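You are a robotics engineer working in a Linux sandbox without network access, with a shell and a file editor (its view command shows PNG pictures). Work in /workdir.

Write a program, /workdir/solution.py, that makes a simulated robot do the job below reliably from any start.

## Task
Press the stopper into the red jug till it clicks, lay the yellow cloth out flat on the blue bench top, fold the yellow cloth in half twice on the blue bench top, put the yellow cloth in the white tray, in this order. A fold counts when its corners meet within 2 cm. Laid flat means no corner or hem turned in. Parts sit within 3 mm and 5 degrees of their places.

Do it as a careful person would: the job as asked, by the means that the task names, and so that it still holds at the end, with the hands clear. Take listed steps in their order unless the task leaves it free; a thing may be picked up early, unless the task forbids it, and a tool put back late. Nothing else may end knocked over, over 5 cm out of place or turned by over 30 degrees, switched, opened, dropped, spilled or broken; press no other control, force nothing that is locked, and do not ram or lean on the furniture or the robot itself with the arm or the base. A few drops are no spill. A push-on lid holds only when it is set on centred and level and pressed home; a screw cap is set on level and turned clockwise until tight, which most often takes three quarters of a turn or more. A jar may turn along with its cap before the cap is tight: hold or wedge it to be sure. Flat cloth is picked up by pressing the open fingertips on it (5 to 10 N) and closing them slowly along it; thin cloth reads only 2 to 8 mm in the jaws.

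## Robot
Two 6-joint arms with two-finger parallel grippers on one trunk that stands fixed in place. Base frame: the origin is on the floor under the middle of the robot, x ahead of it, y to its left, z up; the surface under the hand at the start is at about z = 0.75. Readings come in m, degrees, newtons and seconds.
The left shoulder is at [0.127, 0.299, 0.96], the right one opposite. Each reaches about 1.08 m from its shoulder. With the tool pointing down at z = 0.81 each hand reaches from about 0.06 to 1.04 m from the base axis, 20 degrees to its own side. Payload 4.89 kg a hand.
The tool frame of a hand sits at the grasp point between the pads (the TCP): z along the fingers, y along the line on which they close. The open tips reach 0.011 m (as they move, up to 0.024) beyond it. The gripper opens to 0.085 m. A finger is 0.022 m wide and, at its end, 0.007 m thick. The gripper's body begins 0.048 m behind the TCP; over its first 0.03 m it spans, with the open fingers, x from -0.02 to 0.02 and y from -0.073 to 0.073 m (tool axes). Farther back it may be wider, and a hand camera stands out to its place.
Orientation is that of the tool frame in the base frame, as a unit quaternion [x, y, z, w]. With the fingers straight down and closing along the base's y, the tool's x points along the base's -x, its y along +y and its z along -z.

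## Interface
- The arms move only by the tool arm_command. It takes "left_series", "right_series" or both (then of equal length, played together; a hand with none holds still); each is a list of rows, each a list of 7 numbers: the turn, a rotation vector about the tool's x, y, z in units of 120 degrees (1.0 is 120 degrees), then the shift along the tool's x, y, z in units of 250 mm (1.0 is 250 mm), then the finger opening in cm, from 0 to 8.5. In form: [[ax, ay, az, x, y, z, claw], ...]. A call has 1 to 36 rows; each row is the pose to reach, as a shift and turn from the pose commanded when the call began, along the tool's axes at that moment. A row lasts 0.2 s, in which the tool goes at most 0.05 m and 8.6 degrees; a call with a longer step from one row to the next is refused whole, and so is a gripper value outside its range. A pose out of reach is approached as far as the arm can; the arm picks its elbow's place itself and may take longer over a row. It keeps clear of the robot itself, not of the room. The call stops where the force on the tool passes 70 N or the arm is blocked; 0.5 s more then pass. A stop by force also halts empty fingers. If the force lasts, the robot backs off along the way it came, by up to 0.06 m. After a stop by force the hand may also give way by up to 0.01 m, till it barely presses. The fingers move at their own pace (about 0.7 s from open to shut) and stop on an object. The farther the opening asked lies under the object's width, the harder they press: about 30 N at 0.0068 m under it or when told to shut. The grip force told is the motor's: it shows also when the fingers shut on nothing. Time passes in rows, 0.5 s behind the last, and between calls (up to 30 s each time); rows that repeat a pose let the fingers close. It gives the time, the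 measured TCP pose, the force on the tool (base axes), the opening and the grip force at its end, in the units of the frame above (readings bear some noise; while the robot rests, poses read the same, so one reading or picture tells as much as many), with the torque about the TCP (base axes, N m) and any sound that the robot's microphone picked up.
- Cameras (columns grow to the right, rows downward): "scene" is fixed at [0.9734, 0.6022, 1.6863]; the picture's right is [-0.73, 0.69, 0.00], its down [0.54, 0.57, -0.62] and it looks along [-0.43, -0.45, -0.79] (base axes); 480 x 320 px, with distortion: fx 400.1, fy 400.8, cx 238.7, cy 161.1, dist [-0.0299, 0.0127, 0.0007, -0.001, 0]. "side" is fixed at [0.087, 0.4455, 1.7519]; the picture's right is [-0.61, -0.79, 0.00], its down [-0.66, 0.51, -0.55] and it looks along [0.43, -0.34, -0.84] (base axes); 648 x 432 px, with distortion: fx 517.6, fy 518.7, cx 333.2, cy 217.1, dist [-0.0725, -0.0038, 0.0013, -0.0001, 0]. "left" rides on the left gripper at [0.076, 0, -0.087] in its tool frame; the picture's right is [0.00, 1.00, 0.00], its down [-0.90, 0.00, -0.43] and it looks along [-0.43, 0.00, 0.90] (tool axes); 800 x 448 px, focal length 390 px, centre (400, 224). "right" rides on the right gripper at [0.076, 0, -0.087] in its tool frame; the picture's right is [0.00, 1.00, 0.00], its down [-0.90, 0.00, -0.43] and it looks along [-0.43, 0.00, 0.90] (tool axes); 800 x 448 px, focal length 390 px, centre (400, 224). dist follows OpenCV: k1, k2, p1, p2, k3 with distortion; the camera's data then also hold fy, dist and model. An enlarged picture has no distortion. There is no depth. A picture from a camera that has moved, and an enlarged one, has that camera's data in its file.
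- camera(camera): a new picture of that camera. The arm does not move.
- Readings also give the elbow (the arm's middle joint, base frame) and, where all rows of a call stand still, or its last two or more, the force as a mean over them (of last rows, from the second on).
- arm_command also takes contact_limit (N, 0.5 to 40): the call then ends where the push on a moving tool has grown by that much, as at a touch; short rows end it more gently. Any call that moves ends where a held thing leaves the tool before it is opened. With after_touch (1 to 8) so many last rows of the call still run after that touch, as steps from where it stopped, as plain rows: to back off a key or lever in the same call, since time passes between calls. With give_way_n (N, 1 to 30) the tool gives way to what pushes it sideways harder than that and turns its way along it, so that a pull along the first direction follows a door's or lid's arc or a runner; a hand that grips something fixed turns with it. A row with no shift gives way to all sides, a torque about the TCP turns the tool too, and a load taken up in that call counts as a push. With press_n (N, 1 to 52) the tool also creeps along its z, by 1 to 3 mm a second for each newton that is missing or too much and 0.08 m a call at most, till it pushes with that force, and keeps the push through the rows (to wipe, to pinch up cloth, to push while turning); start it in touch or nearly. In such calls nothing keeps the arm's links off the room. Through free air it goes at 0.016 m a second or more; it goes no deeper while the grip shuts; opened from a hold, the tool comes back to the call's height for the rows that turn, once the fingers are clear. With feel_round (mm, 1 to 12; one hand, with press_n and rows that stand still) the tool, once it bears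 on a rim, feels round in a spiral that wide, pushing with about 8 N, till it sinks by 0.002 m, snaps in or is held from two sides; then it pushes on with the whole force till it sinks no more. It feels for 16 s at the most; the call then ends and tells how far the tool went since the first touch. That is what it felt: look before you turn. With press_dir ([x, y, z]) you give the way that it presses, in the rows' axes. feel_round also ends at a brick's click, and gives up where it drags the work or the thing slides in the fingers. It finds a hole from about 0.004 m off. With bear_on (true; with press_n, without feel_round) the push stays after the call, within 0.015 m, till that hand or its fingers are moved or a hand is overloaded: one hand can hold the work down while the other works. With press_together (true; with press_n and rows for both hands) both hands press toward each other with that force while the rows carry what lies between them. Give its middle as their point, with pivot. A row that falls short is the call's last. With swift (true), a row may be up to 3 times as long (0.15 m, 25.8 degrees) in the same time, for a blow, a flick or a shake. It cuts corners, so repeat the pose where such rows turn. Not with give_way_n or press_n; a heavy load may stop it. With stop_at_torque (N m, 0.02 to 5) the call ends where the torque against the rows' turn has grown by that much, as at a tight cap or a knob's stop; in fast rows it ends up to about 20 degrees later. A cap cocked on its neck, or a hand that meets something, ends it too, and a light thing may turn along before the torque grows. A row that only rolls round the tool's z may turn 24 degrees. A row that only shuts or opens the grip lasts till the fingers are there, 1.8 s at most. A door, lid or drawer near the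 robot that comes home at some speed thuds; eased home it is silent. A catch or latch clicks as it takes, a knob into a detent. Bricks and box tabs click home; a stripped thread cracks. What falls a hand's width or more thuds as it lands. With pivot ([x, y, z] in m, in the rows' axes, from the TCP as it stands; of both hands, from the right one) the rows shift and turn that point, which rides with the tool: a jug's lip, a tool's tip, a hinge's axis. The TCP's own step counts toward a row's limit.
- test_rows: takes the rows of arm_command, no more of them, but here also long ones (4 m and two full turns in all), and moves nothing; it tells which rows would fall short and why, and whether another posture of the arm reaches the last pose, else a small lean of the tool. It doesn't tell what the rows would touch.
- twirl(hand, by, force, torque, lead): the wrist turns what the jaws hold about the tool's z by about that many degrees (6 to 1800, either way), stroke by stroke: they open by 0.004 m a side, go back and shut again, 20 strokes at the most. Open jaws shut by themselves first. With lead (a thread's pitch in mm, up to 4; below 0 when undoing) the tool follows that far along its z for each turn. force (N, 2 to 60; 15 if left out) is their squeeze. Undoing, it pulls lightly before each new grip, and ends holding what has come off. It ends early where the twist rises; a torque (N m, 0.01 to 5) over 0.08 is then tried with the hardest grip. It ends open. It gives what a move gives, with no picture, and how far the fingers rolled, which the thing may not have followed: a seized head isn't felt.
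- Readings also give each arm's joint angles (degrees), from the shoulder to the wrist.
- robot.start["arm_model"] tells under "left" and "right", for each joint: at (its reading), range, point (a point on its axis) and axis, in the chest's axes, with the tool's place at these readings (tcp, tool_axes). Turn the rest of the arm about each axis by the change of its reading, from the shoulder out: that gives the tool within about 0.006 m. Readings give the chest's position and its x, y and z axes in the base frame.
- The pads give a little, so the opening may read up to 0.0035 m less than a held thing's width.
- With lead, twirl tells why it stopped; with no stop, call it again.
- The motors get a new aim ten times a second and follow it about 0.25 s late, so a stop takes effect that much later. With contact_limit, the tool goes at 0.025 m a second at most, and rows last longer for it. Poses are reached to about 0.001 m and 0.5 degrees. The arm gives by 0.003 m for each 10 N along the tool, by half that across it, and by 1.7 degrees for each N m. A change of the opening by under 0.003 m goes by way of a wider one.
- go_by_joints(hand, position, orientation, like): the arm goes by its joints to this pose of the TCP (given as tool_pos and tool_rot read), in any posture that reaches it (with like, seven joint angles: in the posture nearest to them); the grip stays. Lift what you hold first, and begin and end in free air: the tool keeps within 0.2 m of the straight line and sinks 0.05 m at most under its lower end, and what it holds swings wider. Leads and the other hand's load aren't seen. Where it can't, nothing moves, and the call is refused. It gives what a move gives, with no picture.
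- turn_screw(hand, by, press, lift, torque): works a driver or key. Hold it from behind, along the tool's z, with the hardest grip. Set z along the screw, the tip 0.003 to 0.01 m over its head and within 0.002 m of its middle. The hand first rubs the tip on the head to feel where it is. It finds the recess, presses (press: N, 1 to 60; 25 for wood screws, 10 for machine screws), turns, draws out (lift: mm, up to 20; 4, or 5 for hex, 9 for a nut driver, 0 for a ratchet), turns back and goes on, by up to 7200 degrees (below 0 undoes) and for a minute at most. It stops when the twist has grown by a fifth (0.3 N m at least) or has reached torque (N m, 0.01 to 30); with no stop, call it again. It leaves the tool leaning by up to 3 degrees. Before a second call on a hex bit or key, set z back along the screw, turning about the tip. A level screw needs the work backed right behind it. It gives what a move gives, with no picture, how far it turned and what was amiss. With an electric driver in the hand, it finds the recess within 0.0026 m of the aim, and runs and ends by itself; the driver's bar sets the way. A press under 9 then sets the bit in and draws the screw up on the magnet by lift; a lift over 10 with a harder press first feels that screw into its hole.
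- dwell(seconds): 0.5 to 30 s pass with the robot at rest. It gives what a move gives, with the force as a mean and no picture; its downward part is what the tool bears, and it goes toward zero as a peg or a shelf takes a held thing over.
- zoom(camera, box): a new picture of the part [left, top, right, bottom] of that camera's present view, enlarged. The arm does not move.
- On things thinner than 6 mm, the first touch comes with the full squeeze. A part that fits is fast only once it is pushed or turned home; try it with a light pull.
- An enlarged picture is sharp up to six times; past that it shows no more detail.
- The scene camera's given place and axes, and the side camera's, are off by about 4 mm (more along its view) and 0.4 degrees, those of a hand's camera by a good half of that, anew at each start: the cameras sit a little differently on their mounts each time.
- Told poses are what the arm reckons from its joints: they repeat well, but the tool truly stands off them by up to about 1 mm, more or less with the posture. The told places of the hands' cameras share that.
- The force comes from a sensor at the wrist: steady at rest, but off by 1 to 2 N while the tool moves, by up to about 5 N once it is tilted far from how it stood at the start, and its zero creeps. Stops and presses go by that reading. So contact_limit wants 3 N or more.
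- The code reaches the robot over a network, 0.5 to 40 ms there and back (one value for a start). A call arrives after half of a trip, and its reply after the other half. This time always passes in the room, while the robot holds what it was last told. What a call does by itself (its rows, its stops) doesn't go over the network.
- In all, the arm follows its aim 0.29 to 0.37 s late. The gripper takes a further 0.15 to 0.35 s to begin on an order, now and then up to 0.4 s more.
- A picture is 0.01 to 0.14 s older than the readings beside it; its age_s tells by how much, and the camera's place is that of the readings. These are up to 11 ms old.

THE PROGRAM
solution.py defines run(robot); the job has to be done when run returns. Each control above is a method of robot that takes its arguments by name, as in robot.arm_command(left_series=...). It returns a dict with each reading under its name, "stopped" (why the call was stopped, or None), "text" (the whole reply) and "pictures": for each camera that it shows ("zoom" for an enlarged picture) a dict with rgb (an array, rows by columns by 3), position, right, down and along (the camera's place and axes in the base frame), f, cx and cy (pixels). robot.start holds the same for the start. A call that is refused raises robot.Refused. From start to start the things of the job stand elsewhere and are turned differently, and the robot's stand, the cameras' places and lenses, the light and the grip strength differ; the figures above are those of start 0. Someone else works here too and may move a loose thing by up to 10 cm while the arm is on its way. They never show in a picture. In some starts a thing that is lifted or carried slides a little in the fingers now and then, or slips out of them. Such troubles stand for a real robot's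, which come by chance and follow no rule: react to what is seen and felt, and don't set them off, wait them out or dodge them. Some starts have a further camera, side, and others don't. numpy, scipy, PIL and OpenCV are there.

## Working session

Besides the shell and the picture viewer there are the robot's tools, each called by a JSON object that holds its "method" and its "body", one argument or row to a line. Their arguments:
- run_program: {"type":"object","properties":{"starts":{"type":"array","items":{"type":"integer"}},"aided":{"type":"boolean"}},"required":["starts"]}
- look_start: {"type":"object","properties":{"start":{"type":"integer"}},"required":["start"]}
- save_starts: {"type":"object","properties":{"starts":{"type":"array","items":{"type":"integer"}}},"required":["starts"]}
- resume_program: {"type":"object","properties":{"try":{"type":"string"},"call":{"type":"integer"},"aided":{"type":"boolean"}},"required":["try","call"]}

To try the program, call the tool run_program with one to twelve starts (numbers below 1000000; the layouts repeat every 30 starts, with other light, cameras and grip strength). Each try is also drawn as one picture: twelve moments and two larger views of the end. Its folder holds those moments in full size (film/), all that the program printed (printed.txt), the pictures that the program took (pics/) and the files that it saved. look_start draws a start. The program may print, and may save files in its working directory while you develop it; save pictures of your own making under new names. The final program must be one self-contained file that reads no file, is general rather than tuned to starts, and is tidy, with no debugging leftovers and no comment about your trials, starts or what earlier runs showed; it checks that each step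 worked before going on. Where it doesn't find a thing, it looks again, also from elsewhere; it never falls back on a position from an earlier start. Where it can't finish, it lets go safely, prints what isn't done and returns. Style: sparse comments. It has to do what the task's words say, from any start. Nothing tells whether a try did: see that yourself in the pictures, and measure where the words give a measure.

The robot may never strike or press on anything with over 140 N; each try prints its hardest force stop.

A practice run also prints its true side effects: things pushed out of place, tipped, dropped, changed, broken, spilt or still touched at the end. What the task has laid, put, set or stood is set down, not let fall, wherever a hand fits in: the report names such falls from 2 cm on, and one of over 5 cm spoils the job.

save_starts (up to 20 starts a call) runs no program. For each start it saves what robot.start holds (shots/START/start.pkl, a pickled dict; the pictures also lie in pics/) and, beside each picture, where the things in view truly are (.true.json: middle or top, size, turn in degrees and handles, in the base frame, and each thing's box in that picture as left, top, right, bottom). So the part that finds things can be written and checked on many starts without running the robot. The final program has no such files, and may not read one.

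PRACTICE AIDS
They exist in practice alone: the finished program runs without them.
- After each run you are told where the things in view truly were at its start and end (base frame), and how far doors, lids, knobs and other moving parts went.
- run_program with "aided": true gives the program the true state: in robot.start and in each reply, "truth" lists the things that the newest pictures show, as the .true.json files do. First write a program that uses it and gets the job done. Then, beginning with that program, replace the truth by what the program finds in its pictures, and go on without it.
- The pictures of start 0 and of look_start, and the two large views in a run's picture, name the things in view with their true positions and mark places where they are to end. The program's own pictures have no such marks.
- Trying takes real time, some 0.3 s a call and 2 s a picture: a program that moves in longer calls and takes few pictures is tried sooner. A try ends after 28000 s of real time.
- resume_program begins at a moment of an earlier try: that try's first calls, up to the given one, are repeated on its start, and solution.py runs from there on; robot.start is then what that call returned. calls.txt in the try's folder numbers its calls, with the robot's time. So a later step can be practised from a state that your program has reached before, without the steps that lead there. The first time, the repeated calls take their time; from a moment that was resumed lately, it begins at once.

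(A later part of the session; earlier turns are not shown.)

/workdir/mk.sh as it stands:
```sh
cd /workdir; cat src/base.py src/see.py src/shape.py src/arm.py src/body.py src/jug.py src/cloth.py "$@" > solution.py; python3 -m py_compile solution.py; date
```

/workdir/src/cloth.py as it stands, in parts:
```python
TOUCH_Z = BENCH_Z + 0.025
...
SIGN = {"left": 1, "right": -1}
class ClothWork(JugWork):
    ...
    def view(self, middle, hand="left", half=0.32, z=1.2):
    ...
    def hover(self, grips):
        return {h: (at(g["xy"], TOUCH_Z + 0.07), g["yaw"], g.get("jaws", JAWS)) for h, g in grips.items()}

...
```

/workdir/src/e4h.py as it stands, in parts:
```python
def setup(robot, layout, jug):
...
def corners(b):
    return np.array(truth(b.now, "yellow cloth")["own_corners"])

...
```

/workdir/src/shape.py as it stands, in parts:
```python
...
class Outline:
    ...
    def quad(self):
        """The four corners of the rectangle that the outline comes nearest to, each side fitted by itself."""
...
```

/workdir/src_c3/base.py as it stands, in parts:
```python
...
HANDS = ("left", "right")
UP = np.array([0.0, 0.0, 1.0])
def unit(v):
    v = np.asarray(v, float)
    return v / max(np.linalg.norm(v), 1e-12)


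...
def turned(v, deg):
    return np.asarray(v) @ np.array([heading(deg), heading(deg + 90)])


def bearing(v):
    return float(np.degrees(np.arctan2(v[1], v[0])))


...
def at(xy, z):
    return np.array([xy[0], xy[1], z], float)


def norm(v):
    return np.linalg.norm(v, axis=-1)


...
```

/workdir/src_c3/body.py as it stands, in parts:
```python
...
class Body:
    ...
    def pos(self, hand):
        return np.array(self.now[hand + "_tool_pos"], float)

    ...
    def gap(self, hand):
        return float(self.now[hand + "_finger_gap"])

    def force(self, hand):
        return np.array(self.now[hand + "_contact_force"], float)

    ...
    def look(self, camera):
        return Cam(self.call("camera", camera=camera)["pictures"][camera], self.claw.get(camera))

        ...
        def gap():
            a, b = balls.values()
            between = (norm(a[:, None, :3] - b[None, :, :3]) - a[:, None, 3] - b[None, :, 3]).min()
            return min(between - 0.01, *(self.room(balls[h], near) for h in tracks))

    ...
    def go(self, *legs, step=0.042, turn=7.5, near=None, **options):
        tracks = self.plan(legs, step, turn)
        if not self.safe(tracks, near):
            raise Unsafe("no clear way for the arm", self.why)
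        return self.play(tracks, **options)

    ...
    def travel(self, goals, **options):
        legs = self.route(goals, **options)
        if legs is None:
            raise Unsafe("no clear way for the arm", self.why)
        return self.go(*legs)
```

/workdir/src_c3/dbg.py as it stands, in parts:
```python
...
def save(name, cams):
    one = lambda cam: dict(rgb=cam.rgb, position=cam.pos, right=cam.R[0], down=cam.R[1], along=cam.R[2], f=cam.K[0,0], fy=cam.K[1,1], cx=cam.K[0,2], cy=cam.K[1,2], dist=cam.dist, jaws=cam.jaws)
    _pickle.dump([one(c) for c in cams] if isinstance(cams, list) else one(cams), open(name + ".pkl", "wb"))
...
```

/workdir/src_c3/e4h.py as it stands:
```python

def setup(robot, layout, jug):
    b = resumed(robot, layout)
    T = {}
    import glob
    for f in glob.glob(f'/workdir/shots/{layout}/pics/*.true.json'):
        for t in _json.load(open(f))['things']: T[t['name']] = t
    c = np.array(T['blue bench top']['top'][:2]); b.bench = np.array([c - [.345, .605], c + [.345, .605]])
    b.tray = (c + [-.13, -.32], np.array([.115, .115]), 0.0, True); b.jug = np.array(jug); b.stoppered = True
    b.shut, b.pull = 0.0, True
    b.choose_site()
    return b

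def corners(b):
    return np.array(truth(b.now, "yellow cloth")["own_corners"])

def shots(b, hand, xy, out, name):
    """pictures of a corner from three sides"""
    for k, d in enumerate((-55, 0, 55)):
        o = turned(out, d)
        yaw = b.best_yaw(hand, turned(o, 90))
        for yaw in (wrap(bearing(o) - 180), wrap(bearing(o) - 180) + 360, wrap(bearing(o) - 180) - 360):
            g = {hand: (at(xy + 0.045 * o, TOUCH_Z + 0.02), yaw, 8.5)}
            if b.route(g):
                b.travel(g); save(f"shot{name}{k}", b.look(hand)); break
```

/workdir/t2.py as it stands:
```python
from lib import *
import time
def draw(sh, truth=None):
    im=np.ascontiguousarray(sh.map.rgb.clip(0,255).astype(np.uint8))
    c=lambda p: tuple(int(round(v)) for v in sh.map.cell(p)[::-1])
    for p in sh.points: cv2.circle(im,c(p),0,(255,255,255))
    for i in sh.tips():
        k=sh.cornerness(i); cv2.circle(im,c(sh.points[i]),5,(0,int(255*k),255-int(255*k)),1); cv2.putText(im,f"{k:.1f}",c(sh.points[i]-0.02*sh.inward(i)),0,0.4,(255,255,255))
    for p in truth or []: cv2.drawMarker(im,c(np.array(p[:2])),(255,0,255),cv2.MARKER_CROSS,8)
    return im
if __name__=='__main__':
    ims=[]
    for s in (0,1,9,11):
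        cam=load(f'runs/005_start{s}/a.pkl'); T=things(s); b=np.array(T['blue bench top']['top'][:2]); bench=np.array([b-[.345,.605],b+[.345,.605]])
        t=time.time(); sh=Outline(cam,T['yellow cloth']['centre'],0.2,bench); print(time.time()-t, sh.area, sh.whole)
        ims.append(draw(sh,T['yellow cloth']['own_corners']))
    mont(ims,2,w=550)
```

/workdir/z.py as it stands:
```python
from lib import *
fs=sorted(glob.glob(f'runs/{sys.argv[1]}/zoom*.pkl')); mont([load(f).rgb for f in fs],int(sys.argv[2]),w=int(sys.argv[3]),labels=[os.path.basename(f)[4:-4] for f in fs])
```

View /workdir/v/a.jpg

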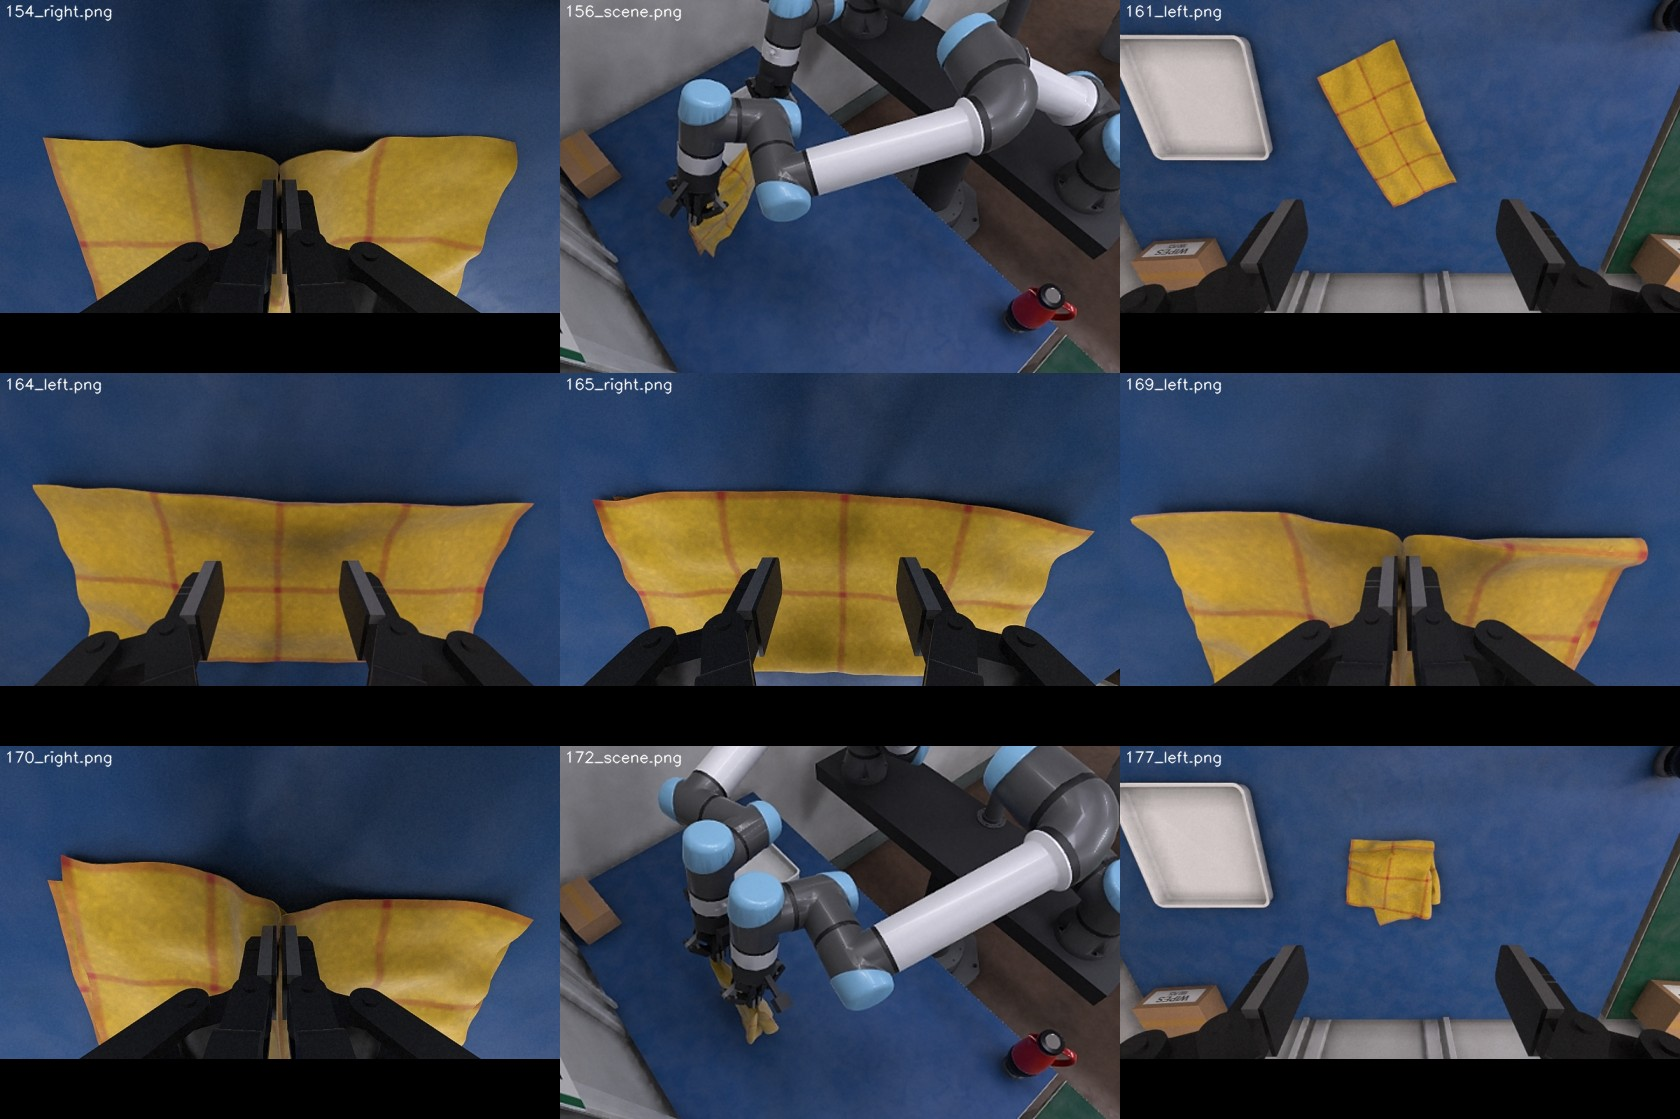

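```bash
cd /workdir && grep -h "\] laid" runs/01[1-8]*/log.txt | sed 's/.*laid//' | awk -F'[(,]' '{a=($2<0.0009); b=($5<0.0009); c[a+b]++} END{for(k in c) print "hands empty at lay:",k,c[k]}'; grep "\] laid \[(0.0, [0-9.]*), (0.0," runs/01[1-8]*/log.txt | cut -c1-100; for f in $(grep -l "fold True" runs/01*/log.txt); do echo $f; sed -n '/\] fold True/,$p' $f | grep -E "fold True|pinched|lifted|stow" | sed 's/{.*}//' | cut -c1-110; done; grep -h "stopped stopped" runs/01[1-8]*/log.txt | sed 's/.*hand)//' | sort | uniq -c
```

```text
hands empty at lay: 0 118
hands empty at lay: 1 11
runs/015_start25/log.txt
[252.9 585s c142] fold True 90 [-1.  0.]  (np.float64(0.01), np.float64(0.01)) 9 5.5
[262.9 618s c147] pinched [(0.0035, 5.7), (0.0128, 24.6)]
[264.1 628s c148] lifted [(0.0035, 5.4), (0.0128, 24.5)] None
[277.5 706s c157] stow 0.024 4.0 
[287.5 731s c162] pinched [(0.0017, 0.0)]
[288.6 734s c163] lifted [(0.002, 0.0)] stopped in row 3 (right hand): the held thing left the tool; the comma
runs/015_start5/log.txt
[188.7 397s c100] fold True 90 [-1.  0.]  (np.float64(0.01), np.float64(0.01)) 9 5.5
[199.7 433s c105] pinched [(0.0032, 5.2), (0.0036, 9.6)]
[201.1 443s c106] lifted [(0.0019, 1.5), (0.0036, 9.7)] None
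[215.2 523s c115] stow 0.024 4.0 
[225.2 554s c120] pinched [(0.0016, 29.4)]
[226.6 565s c121] lifted [(0.0016, 29.5)] None
runs/015_start8/log.txt
[258.7 672s c142] fold True 90 [-1.  0.]  (np.float64(0.01), np.float64(0.01)) 14 5.5
[272.4 718s c147] pinched [(0.0043, 8.7), (0.0067, 28.4)]
[274.2 729s c148] lifted [(0.0036, 5.4), (0.0036, 32.4)] None
[287.7 807s c157] stow 0.035 6.0 
[301.5 865s c162] pinched [(0.0067, 5.6)]
[303.3 879s c163] lifted [(0.0029, 32.9)] None
runs/018_start11/log.txt
[275.0 504s c132] fold True 90 [-1.  0.]  (0.016, 0.016) 9 5.5
[288.9 532s c137] pinched [(0.0036, 15.2), (0.0029, 7.9)]
[290.2 537s c138] lifted [(0.0036, 14.8), (0.0024, 5.5)] None
     11 : the held thing left the tool; the commanded pose is now the measured one
```

```bash
cd /workdir && cat > src/e4.py <<'E'

def trial(b, jaws, press, inset):
    sh = b.view(b.site); C0 = corners(b)
    q = sh.quad(); mids = (q + np.roll(q, 1, 0)) / 2
    ends = dict(zip(HANDS, sorted(min([(mids[0], mids[2]), (mids[1], mids[3])], key=lambda l: norm(l[0] - l[1])), key=lambda p: -p[1])))
    line = unit(ends["left"] - ends["right"])
    grips = {h: dict(edge=ends[h], xy=ends[h] - s * inset * line, jaws=jaws, yaw=bearing(line) - 90 - 90 * s) for h, s in SIGN.items()}
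    b.travel(b.hover(grips))
    tip = 0.012 * (jaws / 8.5) ** 2
    b.go({h: (at(g["xy"], TOUCH_Z + 0.03),) for h, g in grips.items()}, {"step": 0.012, **{h: (at(g["xy"], TOUCH_Z + 0.005 - tip),) for h, g in grips.items()}})
    b.go({"rows": 4, **{h: () for h in grips}}, press_n=press)
    for c in np.linspace(jaws, 0, 5)[1:]:
        b.go({"rows": 2, "ease": True, **{h: (None, None, c) for h in grips}}, press_n=press)
        b.look("scene"); d = (corners(b) - C0)[:, :2] @ turned(line, 90)
        b.log(c, (d * 1000).round(), [(b.gap(h), b.force(h)[2]) for h in HANDS])
    save("zoom%03d" % b.ncall, b.look("right"))
    for dz in (0.04, 0.13):
        b.go({"step": 0.015, "rest": 3, **{h: (b.pos(h) + dz * UP,) for h in grips}})
        save("zoom%03d" % b.ncall, b.look("right")); b.log([(b.gap(h), b.now[h + "_gripper_force"]) for h in HANDS], corners(b).ravel())
    save("zoom%03d" % b.ncall, b.look("scene"))

@guarded
def run(robot):
    b = setup(robot, 11, (0.441, 0.515))
    trial(b, 8.5, 9, 0.016)
E
sh mk.sh src/dbg.py src/e4h.py src/e4.py
```

```text
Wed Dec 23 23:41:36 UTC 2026
```

{"method": "resume_program", "body": {
  "try": "018_start11",
  "call": 132,
  "aided": true
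}}

```text
start 11: the program ran to its end; ended at 297 s after 19 calls; force stops 0; side effects: pc cloth is still touched; picture: runs/026_start11/film.png
truly, at the start (base frame, m): small red jug middle [0.513, 0.199, 0.842], turned -65.0 degrees; small black stopper middle [0.487, 0.367, 0.77], turned -93.0 degrees; yellow cloth middle [0.747, 0.283, 0.772], its own corners [[0.653, 0.308, 0.771], [0.724, 0.211, 0.751], [0.699, 0.215, 0.778], [0.764, 0.384, 0.751]], 24% lying open; blue bench top top [0.725, -0.02, 0.75], turned -90.0 degrees; tray top [0.595, -0.34, 0.754], turned -90.0 degrees; white tray middle [0.595, -0.34, 0.766], turned -90.0 degrees
truly, at the end (base frame, m): small red jug middle [0.436, 0.525, 0.842], turned -65.0 degrees; small black stopper middle [0.441, 0.515, 0.931], turned -84.0 degrees; yellow cloth middle [0.666, 0.031, 0.861], its own corners [[0.722, -0.036, 0.786], [0.688, -0.036, 0.786], [0.671, -0.033, 0.78], [0.684, -0.041, 0.782]], 8% lying open; blue bench top top [0.725, -0.02, 0.75], turned -90.0 degrees; tray top [0.595, -0.34, 0.754], turned -90.0 degrees; white tray middle [0.595, -0.34, 0.766], turned -90.0 degrees
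```

```bash
cd /workdir; grep -v "^      c" runs/026_start11/log.txt | grep -v -E "closer|view" | sed 's/np.float64//g' | cut -c1-250; python3 z.py 026_start11 4 480
```

```text
[285.9 503s c7] 6.375 [ 10.   9. -10. -15.] [(0.0636, (10.4)), (0.0643, (11.2))]
[288.2 511s c9] 4.25 [ 22.  21. -12. -24.] [(0.042, (9.1)), (0.0427, (8.9))]
[290.2 518s c11] 2.125 [ 31.  30. -16. -33.] [(0.0211, (8.8)), (0.0211, (10.1))]
[292.1 527s c13] 0.0 [ 38.  35. -19. -40.] [(0.0029, (8.3)), (0.0029, (10.0))]
[294.1 535s c16] [(0.0029, 25.9), (0.0029, 26.9)] [ 0.808  0.003  0.755  0.8    0.001  0.751  0.583 -0.085  0.761  0.587 -0.091  0.762]
[297.2 547s c18] [(0.0029, 26.7), (0.0029, 26.2)] [ 0.722 -0.036  0.786  0.688 -0.036  0.786  0.671 -0.034  0.78   0.684 -0.041  0.782]
```

View /workdir/v/a.jpg

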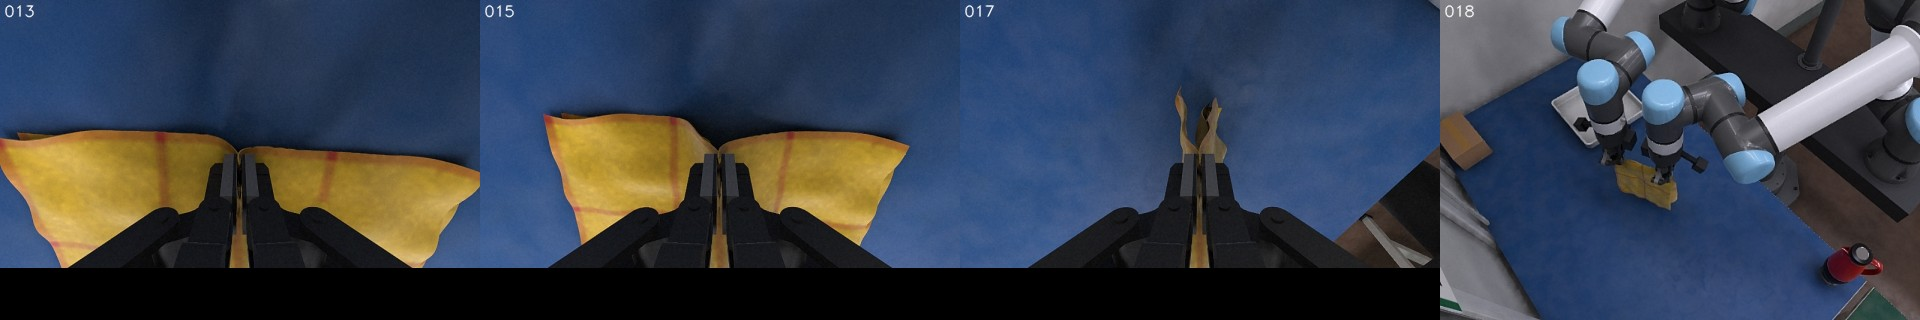

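```bash
cd /workdir && cat rv.py && grep -n "c1[0-9] \|c[6-9] " runs/026_start11/log.txt | cut -c1-230 | head -12; sed -n '/c2[0-9] /,/c3[6-9] /p' runs/015_start27/log.txt | cut -c1-260 | head -24
```

```text
# montage of the views of runs: python3 rv.py 009 [cols] [w]
from t2 import *
def truths(d):
    T={}
    if os.path.exists(d+'/truth.jsonl'):
        for l in open(d+'/truth.jsonl'):
            j=json.loads(l)
            for t in j['truth']:
                if t['name']=='yellow cloth': T[j['call']]=t
    return T
def benchof(d):
    s=int(d.split('start')[1])%30; b=np.array(things(s)['blue bench top']['top'][:2]); return np.array([b-[.345,.605],b+[.345,.605]])
if __name__=='__main__':
    ims=[];L=[]
    for d in sorted(glob.glob(f'runs/{sys.argv[1]}*')):
        T=truths(d); bench=benchof(d)
        for f in sorted(glob.glob(d+'/view*.pkl')):
            n=int(f[-7:-4]); cam=load(f); t=T.get(n)
            sh=Outline(cam,bench.mean(0),(0.4,0.65),bench,0.004)
            if not sh.found: continue
            sh=Outline(cam,sh.middle,0.25,bench)
            ims.append(draw(sh,t and t['own_corners'])); L.append(f"{d.split('start')[1]} c{n} {t and t['lies_open']}")
    mont(ims,int(sys.argv[2]),w=int(sys.argv[3]),labels=L)
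7:      c6 t285.9 {'press_n': 9} l:2 p[0.6367 0.0862 0.7696] a[-62.  -0.   0.] f[ 0.5 -0.9 10.4] g0.0636 3.0 r:2 p[ 0.6997 -0.0312  0.7696] a[118.   0.   0.] f[ 0.6 -0.9 11.2] g0.0643 4.3 
8:      c7 camera {'camera': 'scene'}
10:      c8 t288.2 {'press_n': 9} l:2 p[0.6367 0.0862 0.7738] a[-62.  -0.   0.] f[-0.4  0.1  9.1] g0.042 1.7 r:2 p[ 0.6991 -0.0318  0.774 ] a[118.   0.   0.] f[-0.4  1.1  8.9] g0.0427 1.4 
11:      c9 camera {'camera': 'scene'}
13:      c10 t290.2 {'press_n': 9} l:2 p[0.6371 0.0862 0.7757] a[-62.  -0.   0.] f[ 0.  -0.6  8.8] g0.0211 1.0 r:2 p[ 0.6993 -0.0318  0.7762] a[118.   0.   0.] f[-1.7 -0.4 10.1] g0.0211 2.1 
14:      c11 camera {'camera': 'scene'}
16:      c12 t292.1 {'press_n': 9} l:2 p[0.6374 0.0865 0.7758] a[-62.   0.   0.] f[ 0.6 -0.3  8.3] g0.0029 26.9 r:2 p[ 0.6989 -0.0309  0.7761] a[118.   0.   0.] f[-0.7  1.3 10. ] g0.0029 26.8 
17:      c13 camera {'camera': 'scene'}
19:      c14 camera {'camera': 'right'}
20:      c15 t294.1 {} l:6 p[0.6359 0.0864 0.8115] a[-62.   0.   0.] f[0.1 0.2 0.5] g0.0029 25.9 r:6 p[ 0.698  -0.0314  0.8109] a[118.   0.  -0.] f[-0.4  0.8 -1.1] g0.0029 26.9 
21:      c16 camera {'camera': 'right'}
23:      c17 t297.2 {} l:12 p[0.6366 0.0864 0.9412] a[-62.   0.   0.] f[-0.3 -0.5 -0.1] g0.0029 26.7 r:12 p[ 0.6988 -0.0321  0.9408] a[118.   0.  -0.] f[-0.7  0.9 -0.5] g0.0029 26.2 
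      c20 t30.4 {} l:4 p[0.6703 0.5657 0.7919] a[-0. -0. -0.] f[-0.3  0.   1.1] g0.0751 0.1 
      c21 t31.9 {} l:1 p[0.6703 0.5658 0.7919] a[-0. -0. -0.] f[-0.2 -0.1  0.9] g0.0479 22.9 
      c22 t33.8 {} l:6 p[0.6695 0.5655 1.0353] a[-0. -0. -0.] f[ 0.4 -0.3 -0.4] g0.0479 22.9 
      c23 t35.7 {} l:11 p[0.5414 0.3979 1.0331] a[-0. -0.  0.] f[ 1.   0.6 -0.9] g0.0384 0.0 ['heard: thud', 'stopped in row 8 (left hand): the held thing left the tool; the commanded pose is now the measured one']
      c24 camera {'camera': 'left'}
[35.7 39s c24] mouth [ 0.0381 -0.007 ]
      c25 t37.5 {} l:5 p[0.4732 0.2519 1.0362] a[-0.  0.  0.] f[ 0.4 -0.2  0.1] g0.0384 0.2 
      c26 camera {'camera': 'left'}
[37.5 41s c26] mouth [-0.0391  0.0065]
      c27 t38.7 {} l:2 p[0.4333 0.2575 1.0349] a[-0.  0.  0.] f[0.3 0.4 0.2] g0.0384 0.3 
      c28 camera {'camera': 'left'}
[38.7 43s c28] mouth [ 0.0019 -0.    ]
      c29 t40.1 {} l:3 p[0.4321 0.2578 0.969 ] a[-0.  0.  0.] f[ 0.3 -0.9  0.6] g0.0384 0.1 
      c30 t41.9 {'contact_limit': 4} l:9 p[0.4333 0.2572 0.957 ] a[-0.  0.  0.] f[-1.2 -0.3  1.3] g0.0384 0.3 ["stopped in row 6 (left hand): the force on the tool changed by as much as was asked; the commanded pose now lies on the row's line, as far along as 
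[41.9 45s c30] touch 0.0020999999999998797
      c31 t43.2 {} l:1 p[0.4333 0.2572 0.957 ] a[-0.  0.  0.] f[-0.4 -0.5 -0.1] g0.0653 0.1 
      c32 t45.3 {} l:2 p[0.4325 0.2576 0.9905] a[-0.  0.  0.] f[0.5 0.1 0.7] g0.0 21.8 
      c33 t47.5 {'contact_limit': 4} l:8 p[0.4325 0.2574 0.962 ] a[-0.  0.  0.] f[-0.1 -0.1  1. ] g0.0 22.2 
      c34 t49.2 {'press_n': 25} l:5 p[0.4333 0.258  0.9397] a[-0.  0.  0.] f[-0.3  1.9 15.9] g0.0 17.4 
[49.2 49s c34] top 0.9397 False
      c35 t51.2 {} l:3 p[0.4329 0.2571 1.0242] a[-0.  0.  0.] f[-0.5 -1.   0.2] g0.0848 0.0 ['heard: thud, thud']
      c36 t54.8 {} l:14 p[0.4427 0.2471 1.0306] a[-90.  -0.  -0.] f[ 0.1 -0.5  0.1] g0.0848 0.1 r:14 p[ 0.4609 -0.43    1.0593] a[ 0. -0. -0.] f[-0.1  0.3  0.1] g0.0852 0.2 
```

```bash
cd /workdir && ls && wc -l src/* && cat mk.sh && cat src/base.py src/see.py
```

```text
__pycache__
a.txt
b.txt
ds.py
fake.py
lib.py
mk.sh
pics
runs
rv.py
rv2.py
shots
site0.py
solution.py
src
src_c3
start0
t1.py
t10.py
t2.py
t3.py
t4.py
t5.py
t6.py
t7.py
t8.py
t9.py
v
z.py
z2.py
   52 src/arm.py
   91 src/base.py
  182 src/body.py
  318 src/cloth.py
  192 src/cloth_old.py
   47 src/dbg.py
   12 src/e1.py
   23 src/e2.py
   34 src/e3.py
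   25 src/e4.py
   57 src/e4h.py
  173 src/jug.py
  146 src/see.py
  108 src/shape.py
 1460 total
cd /workdir; cat src/base.py src/see.py src/shape.py src/arm.py src/body.py src/jug.py src/cloth.py "$@" > solution.py; python3 -m py_compile solution.py; date
import numpy as np
import cv2
from scipy import ndimage, optimize
from scipy.spatial.transform import Rotation, Slerp

HANDS = ("left", "right")
UP = np.array([0.0, 0.0, 1.0])


def unit(v):
    v = np.asarray(v, float)
    return v / max(np.linalg.norm(v), 1e-12)


def down(yaw=0.0, pitch=0.0, roll=0.0):
    """Fingers down; at yaw 0 they close along y. Pitch leans the tips ahead, roll leans them left."""
    return Rotation.from_euler("YXZ", [-pitch, roll, yaw], degrees=True) * Rotation.from_quat([0, 1, 0, 0])


def angles(rot):
    pitch, roll, yaw = (rot * down().inv()).as_euler("YXZ", degrees=True)
    return np.array([yaw, -pitch, roll])


def heading(deg):
    return np.array([np.cos(np.radians(deg)), np.sin(np.radians(deg))])


def turned(v, deg):
    return np.asarray(v) @ np.array([heading(deg), heading(deg + 90)])


def bearing(v):
    return float(np.degrees(np.arctan2(v[1], v[0])))


def wrap(deg, period=360):
    return (deg + period / 2) % period - period / 2


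def at(xy, z):
    return np.array([xy[0], xy[1], z], float)


def norm(v):
    return np.linalg.norm(v, axis=-1)


class Cam:
    def __init__(self, pic, jaws=None):
        self.jaws = jaws
        self.rgb = np.ascontiguousarray(pic["rgb"])
        self.pos = np.array(pic["position"], float)
        self.R = np.array([pic["right"], pic["down"], pic["along"]], float)
        self.K = np.array([[pic["f"], 0, pic["cx"]], [0, pic.get("fy") or pic["f"], pic["cy"]], [0, 0, 1.0]])
        dist = pic.get("dist")
        self.dist = np.zeros(5) if dist is None else np.array(dist, float)
        self.h, self.w = self.rgb.shape[:2]

    def project(self, pts):
        q = (np.asarray(pts, float) - self.pos) @ self.R.T
        z = np.maximum(q[..., 2], 1e-6)
        x, y = np.clip(q[..., 0] / z, -2, 2), np.clip(q[..., 1] / z, -2, 2)
        k1, k2, p1, p2, k3 = self.dist
        r2 = x * x + y * y
        s = 1 + r2 * (k1 + r2 * (k2 + r2 * k3))
        xd = x * s + 2 * p1 * x * y + p2 * (r2 + 2 * x * x)
        yd = y * s + p1 * (r2 + 2 * y * y) + 2 * p2 * x * y
        return np.stack([xd * self.K[0, 0] + self.K[0, 2] - 0.5, yd * self.K[1, 1] + self.K[1, 2] - 0.5], -1)

    def shows(self, u, v):
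        """Whether these pixels lie in the picture and clear of the camera's own fingers."""
        seen = (u > 1) & (u < self.w - 2) & (v > 1) & (v < self.h - 2)
        if self.jaws is None:
            return seen
        side, low = np.abs(u - self.K[0, 2]) / self.K[0, 0], (v - self.K[1, 2]) / self.K[1, 1]
        if self.jaws > 8:
            return seen & ((side < 0.31) | (low < np.clip(side - 0.39, 0.11, 0.41)))
        return seen & ((low < 0.12) | ((side < 0.073 * self.jaws - 0.03) & (low < 0.4)))

    def rays(self, px):
        px = np.asarray(px, float)
        n = cv2.undistortPoints(px.reshape(-1, 1, 2) + 0.5, self.K, self.dist).reshape(-1, 2)
        d = np.c_[n, np.ones(len(n))] @ self.R
        return (d / np.linalg.norm(d, axis=1, keepdims=True)).reshape(px.shape[:-1] + (3,))

    def on_plane(self, px, z):
        d = self.rays(px)
        return self.pos + d * ((z - self.pos[2]) / d[..., 2])[..., None]




BENCH_Z = 0.75
MOUTH_Z = BENCH_Z + 0.167
JUG_TOP = BENCH_Z + 0.2
STOPPER_R = 0.024
STOPPER_H = 0.041
TRAY_RIM = BENCH_Z + 0.032


class Map:
    """A picture seen from straight above on a level plane: rows run along x, columns along y."""

    def __init__(self, cams, middle, half, res, z=BENCH_Z):
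        half = np.broadcast_to(half, 2)
        self.res, self.z = res, z
        self.origin = np.asarray(middle[:2], float) - half
        self.xy = self.place(np.moveaxis(np.indices(np.round(2 * half / res).astype(int) + 1), 0, -1))
        pts = np.dstack([self.xy, np.full(self.xy.shape[:2], z)])
        self.seen = np.zeros(pts.shape[:2], bool)
        self.rgb = np.zeros(pts.shape, np.float32)
        for cam in cams if isinstance(cams, list) else [cams]:
            u, v = np.moveaxis(cam.project(pts).astype(np.float32), -1, 0)
            smooth = cv2.GaussianBlur(cam.rgb.astype(np.float32), (0, 0), 0.7)
            self.rgb[~self.seen] = cv2.remap(smooth, u, v, cv2.INTER_LINEAR, borderMode=cv2.BORDER_REPLICATE)[~self.seen]
            self.seen |= cam.shows(u, v) & ((pts - cam.pos) @ cam.R[2] > 0.02)
        r, g, b = np.moveaxis(self.rgb, -1, 0)
        self.light = self.rgb.max(-1)
        top = self.light + 8
        self.blue = (b - np.maximum(r, 0.75 * g)) / top
        self.red = (r - np.maximum(g, b)) / top
        self.yellow = (np.minimum(r, 1.25 * g) - np.maximum(b, 1.6 * (g - r))) / top * (g < 1.25 * r)

    def place(self, cell):
        return self.origin + np.asarray(cell) * self.res

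    def cell(self, xy):
        return (np.asarray(xy)[..., :2] - self.origin) / self.res

    def ring(self, values, inner, outer):
        n = int(np.ceil(outer / self.res)) + 1
        r = np.hypot(*np.mgrid[-n:n + 1, -n:n + 1])
        kernel = np.clip(outer / self.res - r + 0.5, 0, 1) * np.clip(r - inner / self.res + 0.5, 0, 1)
        kernel = (kernel / kernel.sum()).astype(np.float32)
        weight = cv2.filter2D(self.seen.astype(np.float32), -1, kernel, borderType=cv2.BORDER_CONSTANT)
        total = cv2.filter2D((values * self.seen).astype(np.float32), -1, kernel, borderType=cv2.BORDER_CONSTANT)
        return np.where(weight > 0.8, total / np.maximum(weight, 0.1), np.nan)

    def peak(self, score):
        score = np.nan_to_num(score, nan=-9)
        cell = np.unravel_index(score.argmax(), score.shape)
        return self.place(cell), float(score[cell])


def largest(mask):
    labels, n = ndimage.label(mask)
    return labels == 1 + np.bincount(labels.ravel())[1:].argmax() if n else mask


def opened(mask, cells):
    kernel = cv2.getStructuringElement(cv2.MORPH_ELLIPSE, (cells, cells))
    return cv2.morphologyEx(mask.astype(np.uint8), cv2.MORPH_OPEN, kernel) > 0


def inside(xy, box, margin=0.0):
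    return ((xy >= box[0] + margin) & (xy <= box[1] - margin)).all(-1)


def find_bench(cams):
    """The lower and upper corner of the blue top, as far as it is seen."""
    maps = [Map(c, (0.75, 0), (0.65, 0.95), 0.005) for c in cams]
    seen = np.any([m.seen for m in maps], 0)
    blue = largest(opened(np.any([m.seen & (m.blue > 0.14) & (m.light > 25) for m in maps], 0), 3))
    if blue.sum() < 4000:
        return None
    span = [slice(None), slice(None)]
    for axis in (0, 1, 0, 1):
        cut = tuple(slice(None) if a == axis else span[a] for a in (0, 1))
        count = blue[cut].sum(1 - axis)
        run = np.flatnonzero(largest((count > 0.12 * seen[cut].sum(1 - axis)) & (count > 6)))
        span[axis] = slice(run[0], run[-1] + 1)
    return maps[0].place([[s.start for s in span], [s.stop - 1 for s in span]])


def find_tray(cam, bench):
    """Middle, half size and turn of the tray's rim, and whether all of it is in view."""
    m = Map(cam, bench.mean(0), (bench[1] - bench[0]) / 2 + 0.03, 0.002, TRAY_RIM)
    pale = (m.light - m.rgb.min(-1) < 0.24 * m.light) & (m.blue < 0.16) & m.seen
    if not pale.any():
        return None
    pale &= m.light > 0.4 * np.percentile(m.light[m.seen], 98)
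    pale &= inside(cam.pos[:2] + (m.xy - cam.pos[:2]) * (cam.pos[2] - BENCH_Z) / (cam.pos[2] - TRAY_RIM), bench, 0.012)
    pale = largest(opened(ndimage.binary_fill_holes(pale), 7))
    if pale.sum() * m.res ** 2 < 0.015:
        return None
    middle, size, turn = cv2.minAreaRect(np.argwhere(pale).astype(np.float32))
    if abs(wrap(turn, 180)) > 45:
        size = size[::-1]
    whole = m.seen[ndimage.binary_dilation(pale, iterations=4)].all()
    return m.place(middle), np.array(size) * m.res / 2, wrap(turn, 90), whole


def find_red(cam, bench):
    m = Map(cam, bench.mean(0), (bench[1] - bench[0]) / 2 + 0.08, 0.004, BENCH_Z + 0.13)
    red = largest(opened((m.red > 0.3) & (m.yellow < 0.2) & m.seen, 2))
    return (m.xy[red].mean(0), red.sum() * m.res ** 2) if red.sum() * m.res ** 2 > 0.0007 else None


def find_mouth(cam, near, reach=0.13):
    score = 0
    for half, res in ((reach + 0.03, 0.001), (0.028, 0.00025)):
        m = Map(cam, near, half, res, MOUTH_Z)
        red = np.clip(m.red, 0, 0.5) / 0.5
        if res > 0.0005:
            near, score = m.peak(m.ring(red, 0.016, 0.024) - m.ring(red, 0, 0.014))
        else:
            near, _ = m.peak(m.ring(red, 0.0152, 0.0172) - m.ring(red, 0.0128, 0.0148))
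    return near if score > 0.5 else None


def find_stopper(cam, near, reach, foot=BENCH_Z, bench=None):
    """Where a colourless disc of the stopper's size stands out, and how clearly."""
    score = 0
    for half, res in ((np.asarray(reach) + 0.04, 0.002), (0.04, 0.0005)):
        m = Map(cam, near, half, res, foot + 0.034)
        level = np.median(np.r_[m.blue[m.seen & (m.blue > 0.14)], 0.3])
        colour = np.maximum(m.blue / level, np.maximum(m.red, m.yellow) / 0.3)
        colour = np.clip((colour - 0.4) / 0.4, 0, 1) * np.clip(m.light / 45, 0, 1)
        if res > 0.001:
            contrast = m.ring(colour, STOPPER_R + 0.005, STOPPER_R + 0.013) - m.ring(colour, 0, STOPPER_R - 0.002)
            near, score = m.peak(contrast if bench is None else np.where(inside(m.xy, bench), contrast, -1))
        else:
            near, _ = m.peak(m.ring(colour, STOPPER_R, STOPPER_R + 0.003) - m.ring(colour, STOPPER_R - 0.003, STOPPER_R))
    return near, score


def find_handle(cams, axis):
    """The bearing of the jug's handle, from views on opposite sides."""
    turns = np.arange(0, 360, 2.0)
    total = np.zeros(len(turns))
    for radius, z, weight in ((0.036, 0.175, 1), (0.042, 0.172, 1), (0.05, 0.168, 2), (0.056, 0.162, 2)):
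        maps = [Map(c, axis, 0.07, 0.001, BENCH_Z + z) for c in cams]
        red = np.min([np.clip(m.red / 0.4, 0, 1) for m in maps], 0)
        line = ndimage.map_coordinates(red, maps[0].cell(axis + radius * heading(turns).T).T, order=1)
        total += weight * line + (np.roll(line, len(turns) // 2) * 0.5 if weight == 1 else 0)
    return float(turns[ndimage.gaussian_filter1d(total, 5, mode="wrap").argmax()])
```

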